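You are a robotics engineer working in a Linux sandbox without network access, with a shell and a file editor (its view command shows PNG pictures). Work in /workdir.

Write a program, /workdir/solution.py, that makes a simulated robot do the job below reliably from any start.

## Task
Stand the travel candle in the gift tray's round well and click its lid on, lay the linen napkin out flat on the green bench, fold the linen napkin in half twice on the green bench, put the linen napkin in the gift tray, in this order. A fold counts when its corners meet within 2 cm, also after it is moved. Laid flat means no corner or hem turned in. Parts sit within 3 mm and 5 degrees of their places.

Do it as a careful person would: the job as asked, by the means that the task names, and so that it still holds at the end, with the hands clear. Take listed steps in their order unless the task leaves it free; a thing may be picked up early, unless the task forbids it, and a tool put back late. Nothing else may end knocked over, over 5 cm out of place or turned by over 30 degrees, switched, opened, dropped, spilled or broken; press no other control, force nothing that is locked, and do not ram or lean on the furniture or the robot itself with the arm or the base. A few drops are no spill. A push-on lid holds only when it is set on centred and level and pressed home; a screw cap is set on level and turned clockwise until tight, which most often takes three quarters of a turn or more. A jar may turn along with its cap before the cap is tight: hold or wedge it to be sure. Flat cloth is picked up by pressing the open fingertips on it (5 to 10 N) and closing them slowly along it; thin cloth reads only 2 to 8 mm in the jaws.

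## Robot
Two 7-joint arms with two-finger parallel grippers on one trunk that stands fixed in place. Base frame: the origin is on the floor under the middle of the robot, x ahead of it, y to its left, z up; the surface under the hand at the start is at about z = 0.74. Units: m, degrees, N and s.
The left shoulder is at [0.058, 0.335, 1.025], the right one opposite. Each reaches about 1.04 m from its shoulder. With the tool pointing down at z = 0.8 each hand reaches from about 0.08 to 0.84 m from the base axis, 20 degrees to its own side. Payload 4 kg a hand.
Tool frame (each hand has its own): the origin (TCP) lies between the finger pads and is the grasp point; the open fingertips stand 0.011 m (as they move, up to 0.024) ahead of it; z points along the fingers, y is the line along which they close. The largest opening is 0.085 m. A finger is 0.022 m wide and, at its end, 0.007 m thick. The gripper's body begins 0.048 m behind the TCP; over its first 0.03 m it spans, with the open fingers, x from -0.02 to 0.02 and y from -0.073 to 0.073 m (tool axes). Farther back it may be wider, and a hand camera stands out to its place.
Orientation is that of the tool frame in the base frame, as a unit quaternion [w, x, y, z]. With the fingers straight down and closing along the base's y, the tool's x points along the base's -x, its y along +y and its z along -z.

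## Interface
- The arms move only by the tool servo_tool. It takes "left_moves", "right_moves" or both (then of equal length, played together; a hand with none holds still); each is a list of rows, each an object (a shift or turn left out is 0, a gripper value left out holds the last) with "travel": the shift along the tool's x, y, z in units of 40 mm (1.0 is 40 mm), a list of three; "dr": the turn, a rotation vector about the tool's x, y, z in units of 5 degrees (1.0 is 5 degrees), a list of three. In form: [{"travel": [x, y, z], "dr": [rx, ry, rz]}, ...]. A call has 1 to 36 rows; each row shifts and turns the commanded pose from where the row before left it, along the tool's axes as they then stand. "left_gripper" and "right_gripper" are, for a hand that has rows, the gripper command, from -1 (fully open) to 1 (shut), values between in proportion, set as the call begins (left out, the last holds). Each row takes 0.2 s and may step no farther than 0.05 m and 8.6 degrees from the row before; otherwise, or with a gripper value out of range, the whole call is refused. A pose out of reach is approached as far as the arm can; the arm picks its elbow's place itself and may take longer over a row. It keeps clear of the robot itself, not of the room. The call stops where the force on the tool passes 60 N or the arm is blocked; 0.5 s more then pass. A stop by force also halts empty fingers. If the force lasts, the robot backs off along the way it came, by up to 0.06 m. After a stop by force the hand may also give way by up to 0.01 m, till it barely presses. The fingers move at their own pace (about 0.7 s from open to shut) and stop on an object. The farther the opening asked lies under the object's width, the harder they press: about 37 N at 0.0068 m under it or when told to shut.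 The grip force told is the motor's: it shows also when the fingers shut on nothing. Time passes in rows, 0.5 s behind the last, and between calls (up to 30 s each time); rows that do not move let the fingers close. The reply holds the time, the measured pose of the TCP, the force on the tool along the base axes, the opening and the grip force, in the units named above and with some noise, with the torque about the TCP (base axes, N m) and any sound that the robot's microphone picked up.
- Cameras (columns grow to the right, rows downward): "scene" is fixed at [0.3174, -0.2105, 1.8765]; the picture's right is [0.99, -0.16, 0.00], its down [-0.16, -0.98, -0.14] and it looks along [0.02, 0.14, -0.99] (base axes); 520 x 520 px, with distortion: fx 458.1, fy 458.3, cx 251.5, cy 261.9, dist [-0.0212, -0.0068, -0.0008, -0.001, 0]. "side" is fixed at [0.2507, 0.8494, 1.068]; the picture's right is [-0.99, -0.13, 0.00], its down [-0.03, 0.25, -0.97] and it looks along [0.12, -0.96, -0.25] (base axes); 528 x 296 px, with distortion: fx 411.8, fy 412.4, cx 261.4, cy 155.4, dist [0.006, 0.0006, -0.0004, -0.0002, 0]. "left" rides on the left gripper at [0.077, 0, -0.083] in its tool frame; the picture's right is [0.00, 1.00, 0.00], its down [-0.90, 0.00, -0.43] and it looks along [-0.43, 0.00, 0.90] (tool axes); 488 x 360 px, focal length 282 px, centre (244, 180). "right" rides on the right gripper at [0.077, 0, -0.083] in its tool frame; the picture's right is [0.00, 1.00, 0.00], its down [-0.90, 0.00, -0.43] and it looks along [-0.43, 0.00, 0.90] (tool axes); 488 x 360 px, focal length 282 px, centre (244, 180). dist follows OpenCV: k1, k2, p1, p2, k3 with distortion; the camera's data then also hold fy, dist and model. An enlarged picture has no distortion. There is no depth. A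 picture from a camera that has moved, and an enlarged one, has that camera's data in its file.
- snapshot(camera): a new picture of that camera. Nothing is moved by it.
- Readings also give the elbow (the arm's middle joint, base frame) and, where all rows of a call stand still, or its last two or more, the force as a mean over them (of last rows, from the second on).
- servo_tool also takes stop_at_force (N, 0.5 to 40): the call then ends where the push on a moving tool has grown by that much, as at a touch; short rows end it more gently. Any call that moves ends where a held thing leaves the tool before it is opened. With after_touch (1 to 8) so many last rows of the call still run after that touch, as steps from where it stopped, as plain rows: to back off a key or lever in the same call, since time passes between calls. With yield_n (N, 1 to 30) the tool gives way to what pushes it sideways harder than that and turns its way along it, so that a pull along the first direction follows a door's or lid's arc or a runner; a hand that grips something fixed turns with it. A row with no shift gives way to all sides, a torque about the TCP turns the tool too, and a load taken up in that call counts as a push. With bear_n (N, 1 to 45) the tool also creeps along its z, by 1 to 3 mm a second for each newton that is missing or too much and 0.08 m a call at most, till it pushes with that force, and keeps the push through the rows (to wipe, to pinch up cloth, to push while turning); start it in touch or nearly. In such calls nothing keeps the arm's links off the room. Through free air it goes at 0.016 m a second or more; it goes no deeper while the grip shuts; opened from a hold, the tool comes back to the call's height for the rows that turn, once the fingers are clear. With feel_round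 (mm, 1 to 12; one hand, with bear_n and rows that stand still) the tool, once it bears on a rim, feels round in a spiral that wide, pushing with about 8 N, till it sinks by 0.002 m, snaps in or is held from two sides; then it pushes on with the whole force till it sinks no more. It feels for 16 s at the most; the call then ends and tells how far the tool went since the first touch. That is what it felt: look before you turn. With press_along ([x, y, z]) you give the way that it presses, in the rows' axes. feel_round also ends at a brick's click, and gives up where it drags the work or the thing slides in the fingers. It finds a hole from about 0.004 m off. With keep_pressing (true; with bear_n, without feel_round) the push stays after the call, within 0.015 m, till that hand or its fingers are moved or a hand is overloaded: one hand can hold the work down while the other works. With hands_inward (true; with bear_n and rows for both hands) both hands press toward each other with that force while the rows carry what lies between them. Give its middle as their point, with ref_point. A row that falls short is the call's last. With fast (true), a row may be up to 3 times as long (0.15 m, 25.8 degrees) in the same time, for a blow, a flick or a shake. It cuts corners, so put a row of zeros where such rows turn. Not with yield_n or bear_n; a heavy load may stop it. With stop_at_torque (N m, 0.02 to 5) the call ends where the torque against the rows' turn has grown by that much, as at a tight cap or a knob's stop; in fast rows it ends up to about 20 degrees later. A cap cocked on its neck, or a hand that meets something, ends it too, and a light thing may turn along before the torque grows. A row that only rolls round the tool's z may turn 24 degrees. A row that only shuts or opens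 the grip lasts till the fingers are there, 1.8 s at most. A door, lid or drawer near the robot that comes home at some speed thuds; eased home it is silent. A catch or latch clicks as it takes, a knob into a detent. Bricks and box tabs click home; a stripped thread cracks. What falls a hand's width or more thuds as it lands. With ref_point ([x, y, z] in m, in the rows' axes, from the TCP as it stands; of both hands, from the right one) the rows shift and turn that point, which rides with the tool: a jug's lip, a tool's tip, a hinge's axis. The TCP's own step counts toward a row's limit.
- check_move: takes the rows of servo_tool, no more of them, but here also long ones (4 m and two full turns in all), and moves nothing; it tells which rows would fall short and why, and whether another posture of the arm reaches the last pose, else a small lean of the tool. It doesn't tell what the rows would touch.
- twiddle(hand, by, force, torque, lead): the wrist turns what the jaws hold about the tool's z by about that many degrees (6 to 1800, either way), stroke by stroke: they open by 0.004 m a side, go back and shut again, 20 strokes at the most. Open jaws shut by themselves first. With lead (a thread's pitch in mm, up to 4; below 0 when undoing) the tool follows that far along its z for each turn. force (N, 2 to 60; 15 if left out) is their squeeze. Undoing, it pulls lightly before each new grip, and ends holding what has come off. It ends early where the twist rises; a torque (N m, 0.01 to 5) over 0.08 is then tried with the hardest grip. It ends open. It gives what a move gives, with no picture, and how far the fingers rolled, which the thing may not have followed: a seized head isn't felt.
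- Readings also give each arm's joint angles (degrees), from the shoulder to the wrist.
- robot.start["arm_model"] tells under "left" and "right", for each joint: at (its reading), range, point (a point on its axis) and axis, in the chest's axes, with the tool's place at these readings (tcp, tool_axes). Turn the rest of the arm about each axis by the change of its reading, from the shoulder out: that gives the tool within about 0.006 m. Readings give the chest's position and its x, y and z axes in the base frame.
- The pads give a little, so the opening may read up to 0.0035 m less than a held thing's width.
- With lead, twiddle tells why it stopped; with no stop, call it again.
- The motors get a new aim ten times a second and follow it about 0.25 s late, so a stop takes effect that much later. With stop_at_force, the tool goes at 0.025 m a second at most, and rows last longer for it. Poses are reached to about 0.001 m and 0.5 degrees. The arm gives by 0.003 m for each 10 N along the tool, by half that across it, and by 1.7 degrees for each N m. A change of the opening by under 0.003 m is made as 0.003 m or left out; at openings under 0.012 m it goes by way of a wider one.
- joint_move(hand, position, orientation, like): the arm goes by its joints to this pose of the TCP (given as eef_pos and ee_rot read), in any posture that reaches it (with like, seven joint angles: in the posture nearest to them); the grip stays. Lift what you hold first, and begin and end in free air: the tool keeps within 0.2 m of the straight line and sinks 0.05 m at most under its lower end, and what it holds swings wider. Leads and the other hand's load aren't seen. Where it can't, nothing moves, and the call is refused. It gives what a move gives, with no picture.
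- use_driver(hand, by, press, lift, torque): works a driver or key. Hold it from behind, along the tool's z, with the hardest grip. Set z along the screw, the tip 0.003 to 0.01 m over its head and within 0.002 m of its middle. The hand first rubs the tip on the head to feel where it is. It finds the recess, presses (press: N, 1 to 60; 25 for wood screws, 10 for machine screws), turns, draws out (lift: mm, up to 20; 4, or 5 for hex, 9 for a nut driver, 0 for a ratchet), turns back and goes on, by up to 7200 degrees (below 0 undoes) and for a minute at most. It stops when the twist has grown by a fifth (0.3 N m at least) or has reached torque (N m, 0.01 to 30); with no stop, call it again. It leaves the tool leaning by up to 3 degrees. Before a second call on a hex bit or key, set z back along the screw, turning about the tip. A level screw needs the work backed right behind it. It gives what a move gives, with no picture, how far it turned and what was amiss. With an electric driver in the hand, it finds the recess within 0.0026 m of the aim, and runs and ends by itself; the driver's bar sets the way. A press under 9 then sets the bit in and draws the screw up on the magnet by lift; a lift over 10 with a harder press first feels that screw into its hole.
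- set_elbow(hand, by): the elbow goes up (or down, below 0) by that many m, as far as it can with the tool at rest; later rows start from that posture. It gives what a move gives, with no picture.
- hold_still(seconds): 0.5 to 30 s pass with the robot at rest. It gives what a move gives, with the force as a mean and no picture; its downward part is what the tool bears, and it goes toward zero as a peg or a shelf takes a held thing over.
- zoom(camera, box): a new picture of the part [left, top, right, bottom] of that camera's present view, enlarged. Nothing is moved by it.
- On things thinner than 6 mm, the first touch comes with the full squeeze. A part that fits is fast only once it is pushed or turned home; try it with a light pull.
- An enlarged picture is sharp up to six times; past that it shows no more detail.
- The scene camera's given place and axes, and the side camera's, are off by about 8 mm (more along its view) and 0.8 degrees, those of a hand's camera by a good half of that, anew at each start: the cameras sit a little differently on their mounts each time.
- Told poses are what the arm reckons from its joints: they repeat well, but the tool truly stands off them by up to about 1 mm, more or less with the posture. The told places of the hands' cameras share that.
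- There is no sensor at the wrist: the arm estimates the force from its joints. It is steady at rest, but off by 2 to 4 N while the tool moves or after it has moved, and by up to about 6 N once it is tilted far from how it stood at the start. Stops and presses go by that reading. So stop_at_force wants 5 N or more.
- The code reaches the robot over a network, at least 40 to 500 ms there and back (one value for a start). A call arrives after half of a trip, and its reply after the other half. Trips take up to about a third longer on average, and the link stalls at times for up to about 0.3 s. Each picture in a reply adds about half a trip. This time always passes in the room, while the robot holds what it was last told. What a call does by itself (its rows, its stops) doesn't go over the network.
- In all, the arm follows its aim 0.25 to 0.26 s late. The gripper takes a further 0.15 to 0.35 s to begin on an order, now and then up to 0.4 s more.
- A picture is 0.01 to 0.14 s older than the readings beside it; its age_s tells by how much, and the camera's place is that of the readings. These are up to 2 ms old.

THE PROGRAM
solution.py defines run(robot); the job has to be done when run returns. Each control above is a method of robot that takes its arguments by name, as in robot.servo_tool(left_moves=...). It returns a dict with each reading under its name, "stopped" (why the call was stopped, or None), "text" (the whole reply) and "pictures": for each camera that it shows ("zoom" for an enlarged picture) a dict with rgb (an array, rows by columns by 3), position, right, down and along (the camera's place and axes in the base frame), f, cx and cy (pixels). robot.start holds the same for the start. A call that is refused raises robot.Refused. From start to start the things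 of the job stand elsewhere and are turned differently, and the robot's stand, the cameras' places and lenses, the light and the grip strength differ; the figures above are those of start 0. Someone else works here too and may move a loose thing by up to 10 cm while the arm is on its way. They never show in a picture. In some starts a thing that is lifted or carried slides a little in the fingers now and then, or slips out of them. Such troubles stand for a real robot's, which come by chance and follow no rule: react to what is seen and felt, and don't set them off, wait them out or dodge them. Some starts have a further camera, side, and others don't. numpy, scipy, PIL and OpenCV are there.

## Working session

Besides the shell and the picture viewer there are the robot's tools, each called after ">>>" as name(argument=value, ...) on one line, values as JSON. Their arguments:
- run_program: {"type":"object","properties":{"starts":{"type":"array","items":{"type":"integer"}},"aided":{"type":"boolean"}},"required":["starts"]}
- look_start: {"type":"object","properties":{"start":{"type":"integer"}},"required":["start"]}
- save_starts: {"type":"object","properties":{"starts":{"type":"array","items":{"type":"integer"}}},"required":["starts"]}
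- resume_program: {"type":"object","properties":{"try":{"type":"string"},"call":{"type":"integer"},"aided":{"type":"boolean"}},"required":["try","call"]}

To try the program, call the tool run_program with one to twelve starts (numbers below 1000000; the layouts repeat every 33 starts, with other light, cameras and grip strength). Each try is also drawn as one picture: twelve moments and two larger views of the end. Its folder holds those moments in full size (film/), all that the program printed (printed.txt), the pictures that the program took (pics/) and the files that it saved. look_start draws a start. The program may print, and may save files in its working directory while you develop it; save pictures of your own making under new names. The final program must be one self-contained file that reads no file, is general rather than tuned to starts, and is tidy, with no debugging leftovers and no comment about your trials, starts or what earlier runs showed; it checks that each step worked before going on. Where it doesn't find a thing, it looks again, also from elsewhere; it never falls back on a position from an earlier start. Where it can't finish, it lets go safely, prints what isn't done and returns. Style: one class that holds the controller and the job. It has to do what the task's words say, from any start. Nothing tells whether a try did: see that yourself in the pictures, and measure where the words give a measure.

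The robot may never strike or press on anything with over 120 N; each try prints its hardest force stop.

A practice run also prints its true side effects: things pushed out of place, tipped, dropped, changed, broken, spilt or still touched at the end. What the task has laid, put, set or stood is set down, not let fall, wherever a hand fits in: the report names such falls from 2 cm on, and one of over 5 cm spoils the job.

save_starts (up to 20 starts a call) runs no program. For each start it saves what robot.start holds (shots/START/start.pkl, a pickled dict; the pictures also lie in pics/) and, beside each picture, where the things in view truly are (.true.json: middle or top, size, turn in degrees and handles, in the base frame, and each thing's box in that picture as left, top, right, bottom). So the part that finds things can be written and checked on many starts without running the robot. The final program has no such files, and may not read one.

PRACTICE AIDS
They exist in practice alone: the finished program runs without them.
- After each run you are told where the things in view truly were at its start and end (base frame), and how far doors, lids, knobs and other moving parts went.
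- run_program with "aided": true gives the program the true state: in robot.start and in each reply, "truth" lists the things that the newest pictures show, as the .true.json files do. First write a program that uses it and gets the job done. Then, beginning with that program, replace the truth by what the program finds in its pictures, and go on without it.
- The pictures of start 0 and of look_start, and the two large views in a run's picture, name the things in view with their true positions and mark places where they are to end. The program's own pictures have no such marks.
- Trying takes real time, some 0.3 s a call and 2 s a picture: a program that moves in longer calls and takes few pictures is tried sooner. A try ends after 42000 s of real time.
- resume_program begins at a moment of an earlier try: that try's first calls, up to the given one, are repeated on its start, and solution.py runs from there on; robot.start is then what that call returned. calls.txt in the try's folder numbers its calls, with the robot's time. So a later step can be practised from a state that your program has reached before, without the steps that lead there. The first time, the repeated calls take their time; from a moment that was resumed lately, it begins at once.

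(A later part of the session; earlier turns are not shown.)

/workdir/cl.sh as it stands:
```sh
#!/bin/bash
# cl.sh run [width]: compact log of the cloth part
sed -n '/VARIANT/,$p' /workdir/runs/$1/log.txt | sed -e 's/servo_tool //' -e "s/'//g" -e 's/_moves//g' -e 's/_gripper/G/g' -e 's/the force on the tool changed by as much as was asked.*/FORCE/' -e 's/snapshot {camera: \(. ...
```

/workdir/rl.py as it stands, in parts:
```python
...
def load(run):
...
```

View /workdir/v/m.png

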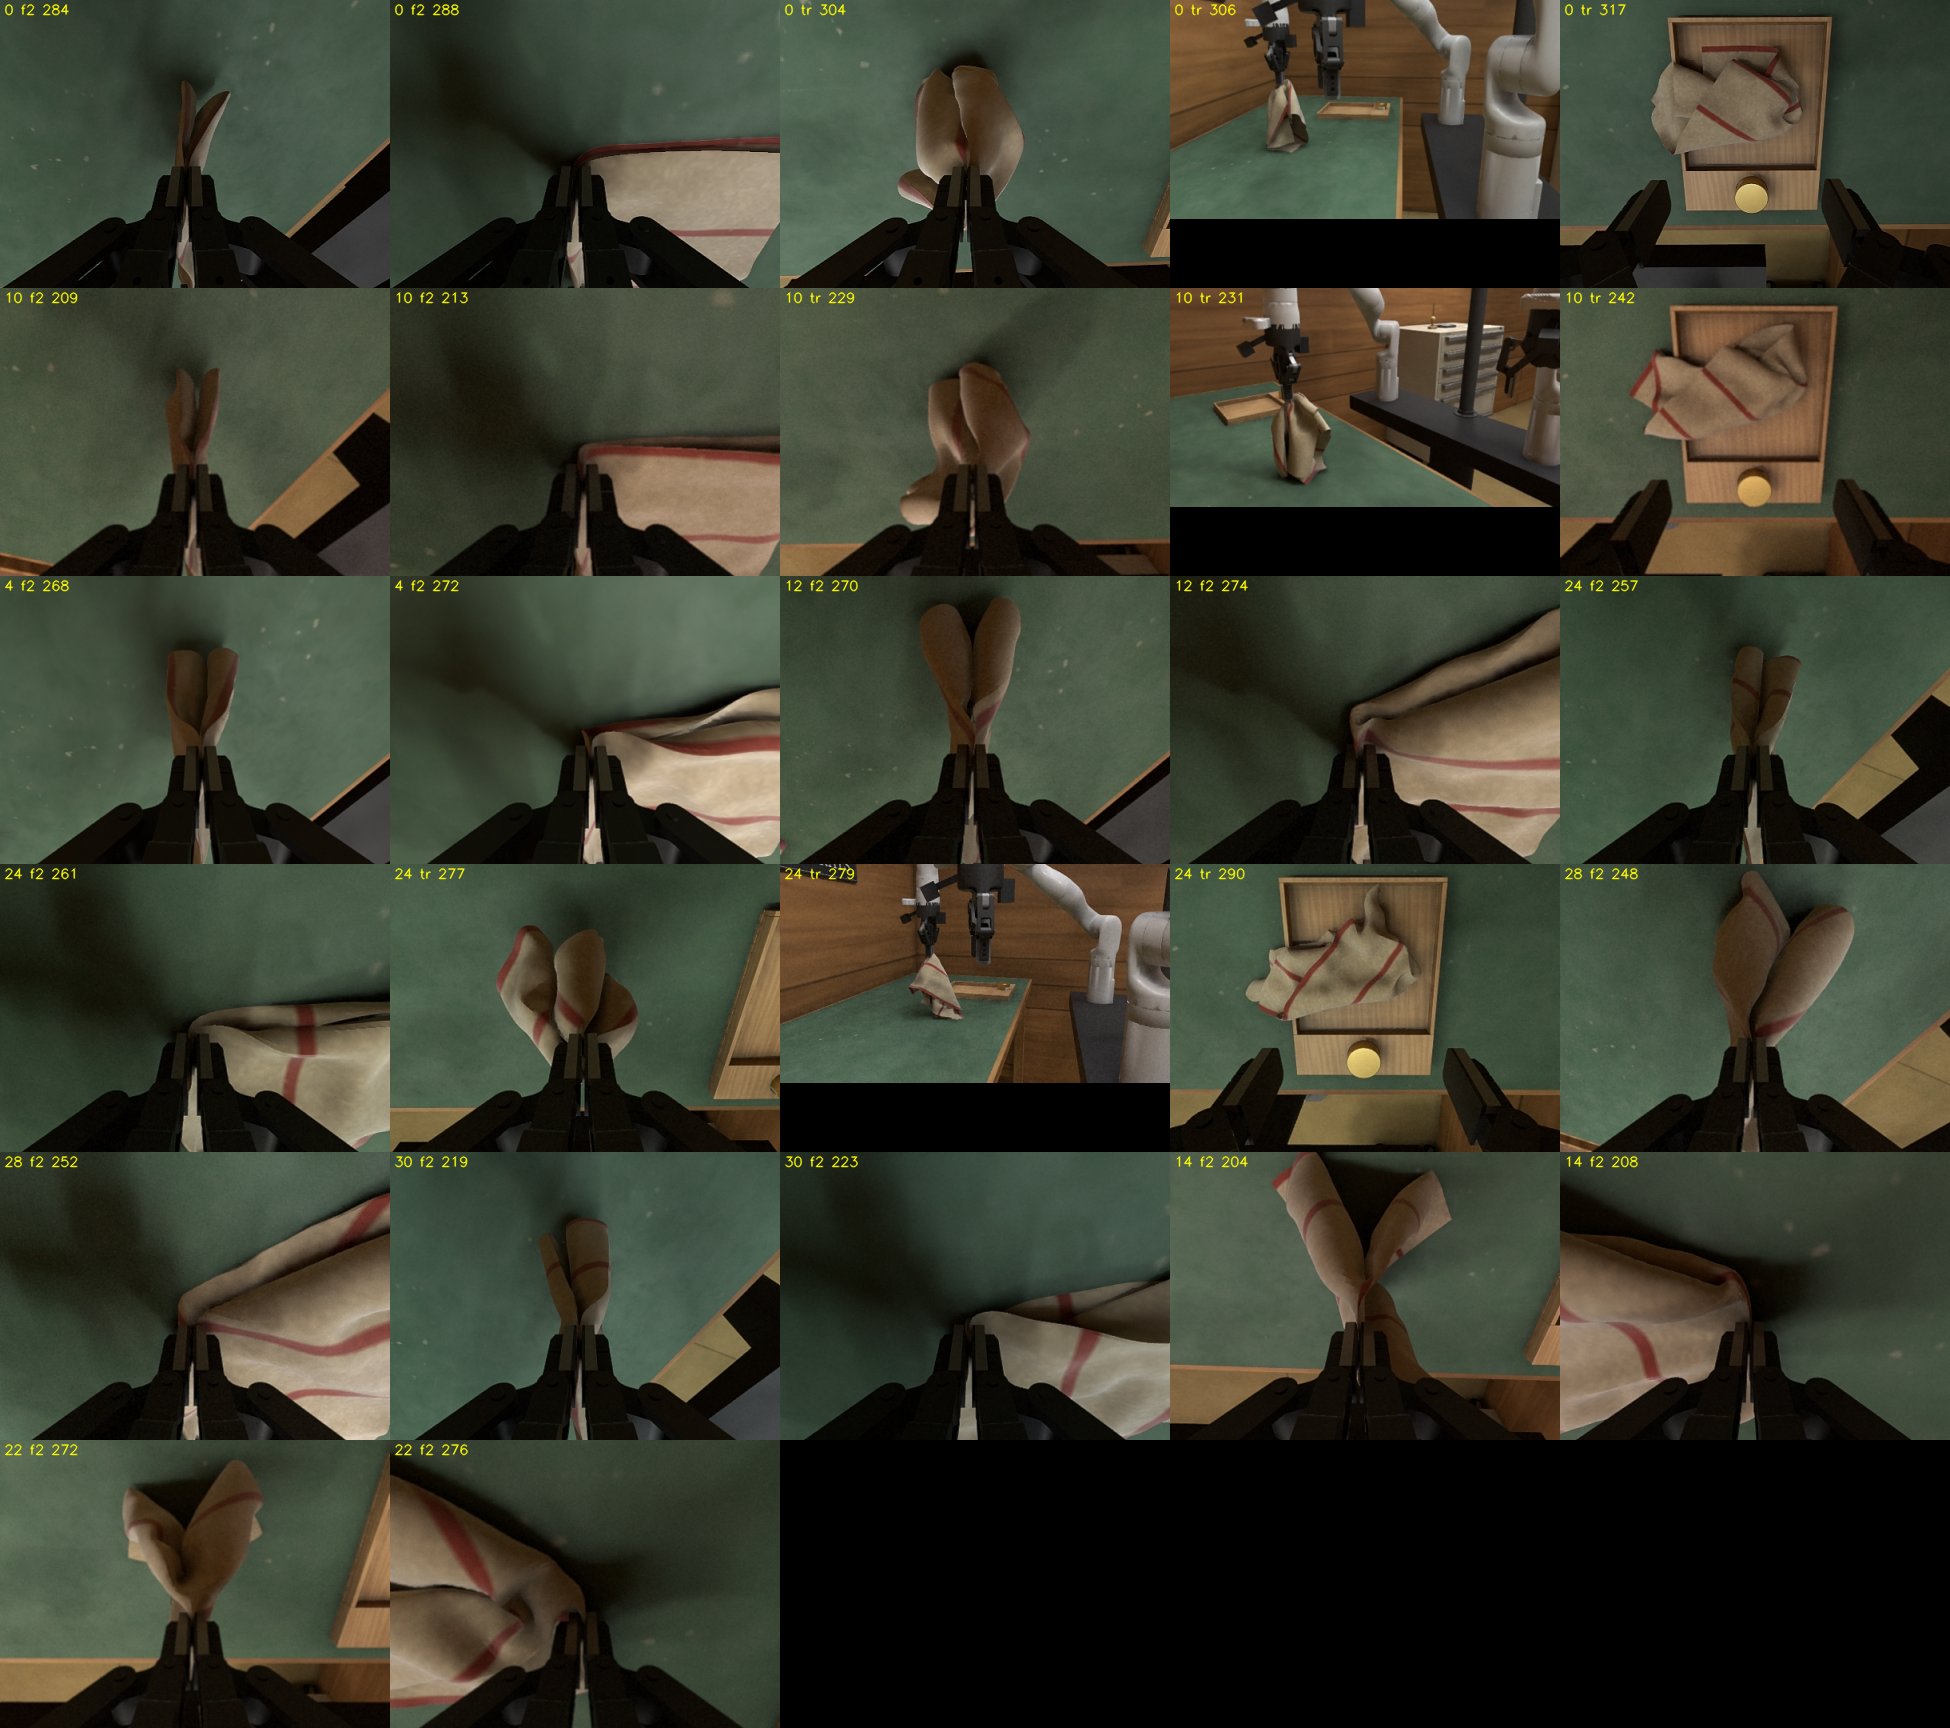

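View /workdir/runs/011_start0/film.png

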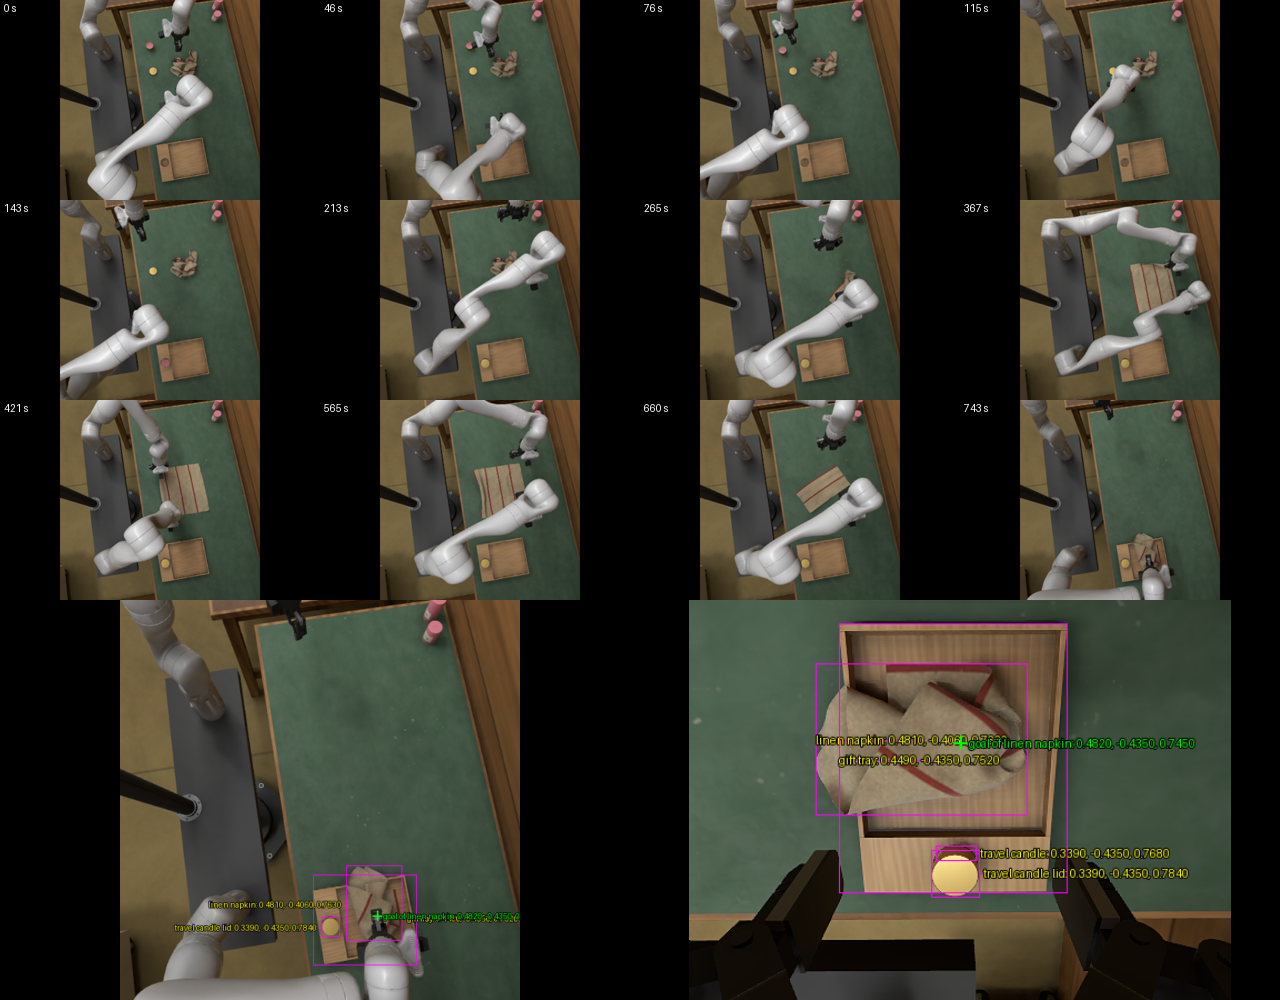

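```bash
cd /workdir; for s in 0 10 4; do awk '/VARIANT/{print "candle real",t, "sim",ts; t=0} match($0,/real [0-9]+/){t+=substr($0,RSTART+5,RLENGTH-5)} match($0,/ t=[0-9.]+/){ts=substr($0,RSTART+3,RLENGTH-3)} END{print "cloth real",t,"sim",ts}' runs/011_start$s/log.txt; done; ./cl.sh 011_start0 200 | sed -n '/^#236/,/^#296/p'
```

```text
candle real 291 sim 181.7
cloth real 3417 sim 742.4
candle real 468 sim 255.8
cloth real 1844 sim 542.2
candle real 321 sim 193.6
cloth real 2615 sim 627.0
#236 joint_move {hand: L,position: [0.645,0.155,0.89],} real 23 t=565.3 | l [0.6454,0.1551,0.8899] F[-0.2,1.0,-0.1] w0.0853 g0.1
#237 joint_move {hand: R,position: [0.644,-0.159,0.89],} real 5 t=567.2 | r [0.6447,-0.1589,0.8897] F[0.3,0.9,0.6] w0.0853 g0.0
#238 {L: 2,R: 2,LG: -0.082,RG: -0.082} real 3 t=568.8 | l [0.6444,0.1555,0.8067] F[-1.1,1.1,1.5] w0.0463 g0.0 | r [0.6443,-0.1588,0.8071] F[1.7,0.4,0.0] w0.0463 g0.1
#239 {L: 2,R: 2} real 3 t=569.9 | l [0.6446,0.1546,0.7727] F[0.9,-0.8,1.4] w0.0463 g0.1 | r [0.6448,-0.1585,0.7733] F[2.5,1.5,1.5] w0.0463 g0.0
#240 {L: 2,R: 2} real 5 t=571.0 | l [0.6451,0.1554,0.7671] F[-0.3,0.3,0.8] w0.0463 g0.2 | r [0.6447,-0.1586,0.7673] F[1.2,-0.1,0.4] w0.0463 g0.1
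#241 {L: 6,R: 6,bear_n: 8} real 12 t=572.9 | l [0.6461,0.1551,0.7627] F[-1.9,0.9,8.1] w0.0468 g1.6 | r [0.6449,-0.1584,0.7631] F[-0.1,-0.8,7.8] w0.0468 g0.8
#242 {L: 2,R: 2,bear_n: 8,LG: 1.0,RG: 1.0} real 72 t=578.8 | l [0.6472,0.1546,0.7652] F[-1.0,0.3,8.3] w0.0036 g6.0 | r [0.6461,-0.1579,0.7658] F[-0.3,-0.9,8.0] w0.0032 g4.9
#243 {L: 15,R: 15} real 41 t=583.2 | l [0.2829,0.1502,1.0925] F[-0.1,0.6,0.5] w0.002 g37.2 | r [0.2834,-0.1483,1.0924] F[1.1,0.8,0.0] w0.002 g36.5
#244 {L: 36,R: 36,stop_at_force: 5} real 17 t=585.8 | l [0.2831,0.163,1.0929] F[0.1,-1.8,0.2] w0.002 g36.3 | r [0.2829,-0.161,1.0922] F[0.6,3.9,0.7] w0.002 g36.6 || stopped in row 9 (L hand): FORCE
    half 0.1589
#245 {L: 17,R: 17} real 34 t=590.6 | l [0.6537,0.1594,0.7848] F[-0.9,0.5,-0.5] w0.002 g37.0 | r [0.6544,-0.161,0.7854] F[0.1,1.1,-1.4] w0.002 g37.1
#246 snap s 2 nap [[0.374,-0.167,0.741],[0.665,-0.169,0.747],[0.659,0.167,0.744],[0.374,0.166,0.742]] open 0.87 top 0.777
#247 {L: 4,R: 4} real 19 t=593.1 | l [0.645,0.1587,0.7672] F[0.9,0.0,2.1] w0.002 g36.9 | r [0.6458,-0.1585,0.7666] F[0.5,0.8,1.3] w0.002 g36.4
#248 {L: 4,R: 4,bear_n: 6} real 12 t=594.5 | l [0.6451,0.1584,0.7656] F[0.4,-0.2,5.2] w0.002 g36.3 | r [0.646,-0.1587,0.7658] F[-0.9,0.1,6.0] w0.002 g36.1
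#249 {L: 4,R: 4,bear_n: 6,LG: -0.082,RG: -0.082} real 10 t=596.0 | l [0.6626,0.1589,0.7633] F[-2.0,1.2,1.0] w0.0456 g0.0 | r [0.6631,-0.1596,0.7634] F[0.7,0.1,3.1] w0.0463 g0.0
#250 {L: 1,R: 1,LG: -0.082,RG: -0.082} real 5 t=596.8 | l [0.6628,0.1589,0.7634] F[-1.7,1.1,0.8] w0.0456 g0.3 | r [0.6631,-0.1596,0.7634] F[0.6,-0.1,2.7] w0.0463 g0.0
#251 {L: 3,R: 3} real 7 t=598.9 | l [0.6636,0.1587,0.8896] F[-1.3,0.4,0.3] w0.0456 g0.0 | r [0.6634,-0.1584,0.8896] F[0.9,-0.4,0.2] w0.0463 g0.0
#252 joint_move {hand: L,position: [0.525,0.15,1.06],} real 19 t=608.8 | l [0.5255,0.1498,1.0598] F[-0.8,1.8,-1.1] w0.0456 g0.0
#253 joint_move {hand: R,position: [0.525,-0.15,1.06],} real 4 t=610.7 | r [0.5249,-0.1497,1.0603] F[-0.9,1.4,-0.6] w0.0463 g0.0
#254 {L: 1,R: 1,LG: -1.0,RG: -1.0} real 3 t=612.0 | l [0.5246,0.1498,1.06] F[0.1,0.7,0.5] w0.0853 g0.1 | r [0.5252,-0.151,1.0599] F[-0.5,0.2,-0.2] w0.0853 g0.0
#255 snap l 1
#256 snap r 1
    SEE
    STATE 0.3263 0.3365 0.0101
    FLAT 0.3314 (array([0.32 ,0.457,0.333,0.33 ,0.462,0.316]),0.96,0.754)
#257 joint_move {hand: R,position: [0.534,-0.157,0.89],} real 19 t=622.0 | r [0.5344,-0.1568,0.8895] F[0.7,0.1,1.5] w0.0853 g0.1
#258 {L: 7,R: 7,LG: -0.082,RG: -0.082} real 5 t=624.1 | l [0.5311,0.1558,0.8068] F[-1.3,-0.3,0.6] w0.0463 g0.1 | r [0.5339,-0.1566,0.8078] F[-0.3,0.2,0.7] w0.0463 g0.0
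#259 {L: 2,R: 2} real 3 t=625.1 | l [0.5298,0.1557,0.7733] F[-0.1,1.3,0.3] w0.0463 g0.1 | r [0.5346,-0.1565,0.7729] F[-0.5,-0.2,0.1] w0.0463 g0.1
#260 {L: 2,R: 2} real 5 t=626.4 | l [0.5303,0.1561,0.767] F[0.0,-0.1,-0.1] w0.0463 g0.0 | r [0.5344,-0.1568,0.7664] F[-0.5,-0.9,0.3] w0.0461 g0.0
#261 {L: 6,R: 6,bear_n: 8} real 11 t=628.2 | l [0.531,0.1556,0.7626] F[-0.9,1.6,8.5] w0.0468 g1.1 | r [0.5349,-0.1562,0.7633] F[-0.9,-1.0,8.5] w0.0468 g1.6
#262 {L: 2,R: 2,bear_n: 8,LG: 1.0,RG: 1.0} real 53 t=634.1 | l [0.5325,0.1552,0.7653] F[-0.5,1.0,8.9] w0.002 g13.6 | r [0.5355,-0.1557,0.7656] F[-0.9,1.3,7.2] w0.0024 g8.6
#263 {L: 8,R: 8} real 25 t=636.4 | l [0.5303,0.1536,0.9449] F[-0.1,0.3,-1.4] w0.002 g14.0 | r [0.5345,-0.1536,0.9449] F[-1.0,0.7,0.5] w0.0024 g8.3
#264 snap r 3
#265 {L: 13,R: 13} real 33 t=640.1 | l [0.614,0.2045,0.949] F[-0.7,0.3,-0.3] w0.002 g14.1 | r [0.3359,0.0758,0.9495] F[-0.9,0.0,1.1] w0.0024 g7.8
#266 {L: 3,R: 3} real 12 t=641.4 | l [0.614,0.2044,0.9492] F[-0.9,0.3,-0.1] w0.002 g14.2 | r [0.3361,0.0757,0.9497] F[-0.7,0.0,1.1] w0.0024 g8.1
#267 {L: 15,R: 15} real 45 t=645.8 | l [0.7039,0.0106,0.7696] F[-1.7,-0.5,0.1] w0.002 g14.6 | r [0.427,-0.1209,0.7692] F[-0.2,0.0,-0.1] w0.0024 g8.0
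#268 snap r 3
#269 {L: 1,R: 1,LG: -0.082,RG: -0.082} real 13 t=647.7 | l [0.7037,0.0106,0.7695] F[-1.8,-0.7,-0.2] w0.0463 g0.0 | r [0.427,-0.1208,0.7693] F[0.0,0.0,-0.4] w0.0456 g0.0
#270 {L: 3,R: 3} real 5 t=649.7 | l [0.7042,0.0112,0.8885] F[-0.5,0.7,0.8] w0.0463 g0.1 | r [0.4269,-0.1209,0.8898] F[-0.1,-0.8,0.7] w0.0456 g0.1
#271 joint_move {hand: L,position: [0.54,0.15,1.06],} real 8 t=654.0 | l [0.54,0.1502,1.0604] F[-0.1,-0.7,1.1] w0.0463 g0.0
#272 joint_move {hand: R,position: [0.54,-0.15,1.06],} real 12 t=659.9 | r [0.5398,-0.15,1.0596] F[1.3,0.6,1.4] w0.0456 g0.1
#273 {L: 1,R: 1,LG: -1.0,RG: -1.0} real 4 t=661.2 | l [0.54,0.1501,1.0604] F[-0.1,-0.9,1.2] w0.0853 g0.0 | r [0.5405,-0.15,1.0603] F[1.2,1.5,1.5] w0.0853 g0.0
#274 snap l 1
#275 snap r 1
    SEE
    FOLD1 [0.1709,0.3354] 0.0094 (array([0.004,0.334,0.335,0.336,0.337,0.004]),0.51,0.755)
#276 joint_move {hand: L,position: [0.505,0.073,0.89],} real 7 t=665.1 | l [0.5055,0.0716,0.8895] F[0.1,0.0,-0.2] w0.0853 g0.1
#277 joint_move {hand: R,position: [0.566,-0.053,0.89],} real 3 t=666.9 | r [0.5663,-0.0533,0.8897] F[0.3,0.3,-0.3] w0.0853 g0.1
#278 {L: 2,R: 2,LG: -0.082,RG: -0.082} real 3 t=668.5 | l [0.5057,0.0732,0.8084] F[-1.6,0.4,0.5] w0.0463 g0.1 | r [0.5661,-0.053,0.8084] F[-0.1,-0.7,0.8] w0.0463 g0.0
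#279 {L: 2,R: 2} real 3 t=669.6 | l [0.5045,0.0721,0.7741] F[-1.4,1.5,0.5] w0.0463 g0.1 | r [0.566,-0.0534,0.7743] F[-0.1,1.2,1.6] w0.0463 g0.1
#280 {L: 2,R: 2} real 6 t=670.6 | l [0.5062,0.0733,0.7682] F[-0.8,-0.1,1.5] w0.0463 g0.0 | r [0.5656,-0.0526,0.7677] F[-0.2,2.3,0.9] w0.0463 g0.1
#281 {L: 6,R: 6,bear_n: 8} real 17 t=672.5 | l [0.5074,0.072,0.7638] F[-1.9,1.3,8.1] w0.0463 g0.7 | r [0.5663,-0.0519,0.7641] F[-0.5,0.2,9.2] w0.0468 g1.6
#282 {L: 2,R: 2,bear_n: 8,LG: 1.0,RG: 1.0} real 103 t=678.4 | l [0.5073,0.071,0.7667] F[-1.6,0.0,6.8] w0.0032 g36.2 | r [0.5666,-0.051,0.7668] F[1.3,0.9,7.6] w0.0036 g12.9
#283 {L: 8,R: 8} real 36 t=680.8 | l [0.5072,0.0694,0.9495] F[-1.2,-0.5,0.4] w0.0032 g36.6 | r [0.5655,-0.0489,0.949] F[-0.2,-0.9,0.6] w0.0032 g11.6
#284 snap r 3
#285 {L: 8,R: 8} real 29 t=683.3 | l [0.3858,0.0653,0.9549] F[-0.1,-0.1,-0.1] w0.0032 g37.0 | r [0.3854,-0.0657,0.9535] F[1.2,-0.1,-0.2] w0.0032 g12.0
#286 {L: 3,R: 3} real 13 t=684.6 | l [0.3861,0.065,0.9547] F[0.5,-0.6,-0.1] w0.0032 g36.4 | r [0.3855,-0.066,0.9535] F[1.3,0.6,0.0] w0.0032 g11.9
#287 {L: 15,R: 15} real 43 t=688.3 | l [0.6027,0.0654,0.7761] F[-0.5,-0.8,5.5] w0.0036 g36.1 | r [0.6005,-0.0664,0.7732] F[0.0,-0.5,1.9] w0.0032 g12.0
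#288 snap r 3
#289 {L: 1,R: 1,LG: -0.082,RG: -0.082} real 28 t=690.8 | l [0.6032,0.0651,0.7771] F[-1.2,-0.7,-0.8] w0.0461 g0.1 | r [0.6005,-0.0654,0.7735] F[-0.1,-1.7,2.3] w0.0456 g0.1
#290 {L: 3,R: 3} real 3 t=692.1 | l [0.6011,0.0651,0.8873] F[0.1,0.9,-0.8] w0.0461 g0.1 | r [0.6003,-0.0654,0.8903] F[0.8,0.5,-0.8] w0.0456 g0.0
#291 joint_move {hand: L,position: [0.54,0.15,1.06],} real 4 t=694.0 | l [0.5403,0.1493,1.0606] F[0.2,0.1,-1.4] w0.0461 g0.1
#292 joint_move {hand: R,position: [0.54,-0.15,1.06],} real 5 t=696.5 | r [0.5407,-0.1497,1.0598] F[1.1,0.5,2.3] w0.0461 g0.1
#293 {L: 1,R: 1,LG: -1.0,RG: -1.0} real 3 t=697.9 | l [0.5402,0.1492,1.0594] F[0.1,0.6,0.4] w0.0848 g0.1 | r [0.5398,-0.1497,1.0598] F[1.0,0.2,1.7] w0.0853 g0.0
#294 snap l 1
#295 snap r 1
    SEE
    FOLD2 [0.1721,0.1749] 0.015 (array([0.004,0.008,0.017,0.006,0.017,0.012]),0.26,0.758)
#296 joint_move {hand: L,position: [0.36,0.42,1.0],} real 12 t=704.6 | l [0.36,0.4195,1.0003] F[-1.6,-0.6,1.7] w0.0848 g0.0
```

```bash
cd /workdir; python - <<'E'
import pickle,json,glob,re
for s in range(33):
    st=pickle.load(open(f'shots/{s}/start.pkl','rb'))
    T={o['name']:o for o in json.load(open(f'shots/{s}/pics/000_scene.true.json'))['things']}
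    t=T.get('gift tray',{}); n=T.get('linen napkin',{})
    print(s,st['left_eef_pos'],'side' in st['pictures'],'tray',t.get('centre') or t.get('top'),t.get('turn') or t.get('yaw'),'nap',n.get('centre'))
print(T['gift tray']); print(T['linen napkin'])
E
grep -h -o 'front 0.[0-9]*' runs/011_*/log.txt | tr '\n' ' '
```

```text
0 [0.4956, 0.2211, 0.9902] True tray [0.482, -0.435, 0.745] -90.0 nap [0.574, 0.155, 0.767]
1 [0.473, 0.2675, 1.0102] True tray [0.649, -0.335, 0.752] -90.0 nap [0.778, 0.262, 0.762]
2 [0.4199, 0.1867, 1.0815] True tray [0.399, -0.485, 0.752] -90.0 nap [0.499, 0.081, 0.761]
3 [0.4597, 0.2896, 1.0759] True tray [0.499, -0.385, 0.752] -90.0 nap [0.648, 0.233, 0.764]
4 [0.4844, 0.2458, 1.0329] True tray [0.432, -0.435, 0.745] -90.0 nap [0.51, 0.181, 0.761]
5 [0.4807, 0.2552, 1.0076] True tray [0.549, -0.335, 0.752] -90.0 nap [0.697, 0.3, 0.762]
6 [0.451, 0.3041, 1.0814] True tray [0.499, -0.385, 0.752] -90.0 nap [0.587, 0.197, 0.764]
7 [0.4625, 0.2859, 1.0277] True tray [0.599, -0.285, 0.752] -90.0 nap [0.726, 0.33, 0.759]
8 [0.4665, 0.2784, 1.0518] True tray [0.449, -0.335, 0.752] -90.0 nap [0.575, 0.312, 0.767]
9 [0.5365, 0.3156, 1.0167] True tray [0.499, -0.385, 0.752] -90.0 nap [0.646, 0.195, 0.762]
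10 [0.5208, 0.1523, 1.0187] True tray [0.549, -0.535, 0.752] -90.0 nap [0.704, 0.079, 0.765]
11 [0.4353, 0.1467, 1.0609] True tray [0.499, -0.435, 0.752] -90.0 nap [0.612, 0.148, 0.76]
12 [0.5195, 0.3969, 1.069] True tray [0.399, -0.385, 0.752] -90.0 nap [0.504, 0.223, 0.762]
13 [0.5181, 0.1639, 1.0118] True tray [0.449, -0.435, 0.752] -90.0 nap [0.552, 0.179, 0.763]
14 [0.4962, 0.2198, 0.9899] True tray [0.599, -0.385, 0.752] -90.0 nap [0.715, 0.258, 0.761]
15 [0.4464, 0.1105, 1.0886] True tray [0.449, -0.535, 0.752] -90.0 nap [0.523, 0.15, 0.762]
16 [0.4232, 0.1806, 1.0947] True tray [0.599, -0.485, 0.752] -90.0 nap [0.701, 0.162, 0.763]
17 [0.4693, 0.274, 1.0779] True tray [0.599, -0.385, 0.752] -90.0 nap [0.681, 0.234, 0.761]
18 [0.5386, 0.3214, 0.9958] True tray [0.599, -0.385, 0.752] -90.0 nap [0.722, 0.222, 0.761]
19 [0.5009, 0.2095, 1.0211] True tray [0.549, -0.435, 0.752] -90.0 nap [0.657, 0.157, 0.766]
20 [0.444, 0.1194, 1.0532] True tray [0.449, -0.485, 0.752] -90.0 nap [0.552, 0.188, 0.76]
21 [0.5104, 0.1858, 1.0232] True tray [0.549, -0.435, 0.752] -90.0 nap [0.599, 0.244, 0.763]
22 [0.4522, 0.3021, 1.0839] True tray [0.549, -0.335, 0.752] -90.0 nap [0.622, 0.34, 0.762]
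23 [0.4722, 0.2693, 1.0436] True tray [0.499, -0.335, 0.752] -90.0 nap [0.644, 0.326, 0.761]
24 [0.4628, 0.2838, 1.0178] True tray [0.549, -0.335, 0.752] -90.0 nap [0.639, 0.254, 0.764]
25 [0.4164, 0.1953, 1.0892] True tray [0.449, -0.435, 0.752] -90.0 nap [0.578, 0.175, 0.763]
26 [0.4253, 0.5024, 1.0966] True tray [0.499, -0.185, 0.752] -90.0 nap [0.56, 0.493, 0.761]
27 [0.4701, 0.2727, 1.0153] True tray [0.499, -0.385, 0.752] -90.0 nap [0.595, 0.286, 0.761]
28 [0.4464, 0.3099, 1.0777] True tray [0.649, -0.335, 0.752] -90.0 nap [0.802, 0.305, 0.761]
29 [0.4944, 0.2257, 1.0265] True tray [0.499, -0.485, 0.752] -90.0 nap [0.609, 0.112, 0.763]
30 [0.4389, 0.3202, 1.0933] True tray [0.549, -0.335, 0.752] -90.0 nap [0.664, 0.359, 0.761]
31 [0.4131, 0.2012, 1.0843] True tray [0.399, -0.385, 0.752] -90.0 nap [0.508, 0.269, 0.76]
32 [0.5474, 0.3062, 0.9946] True tray [0.449, -0.435, 0.752] -90.0 nap [0.545, 0.167, 0.761]
{'name': 'gift tray', 'centre': [0.449, -0.435, 0.752], 'size': [0.222, 0.294, 0.024], 'yaw': -90.0, 'tilt': 0, 'foot_top_z': [0.74, 0.764], 'box': [118, 344, 264, 478]}
{'name': 'linen napkin', 'centre': [0.545, 0.167, 0.761], 'corners': [[0.458, 0.204, 0.743], [0.536, 0.083, 0.799], [0.648, 0.183, 0.752], [0.618, 0.284, 0.744]], 'top_z': 0.805, 'own_corners': [[0.458, 0.204, 0.743], [0.489, 0.108, 0.741], [0.536, 0.083, 0.799], [0.632, 0.277, 0.741]], 'lies_open': 0.23, 'box': [321, 211, 404, 271]}
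front 0.258 front 0.36 front 0.23 front 0.406 front 0.412 front 0.23 front 0.356 front 0.352 front 0.46 front 0.36 front 0.228 front 0.298 
```

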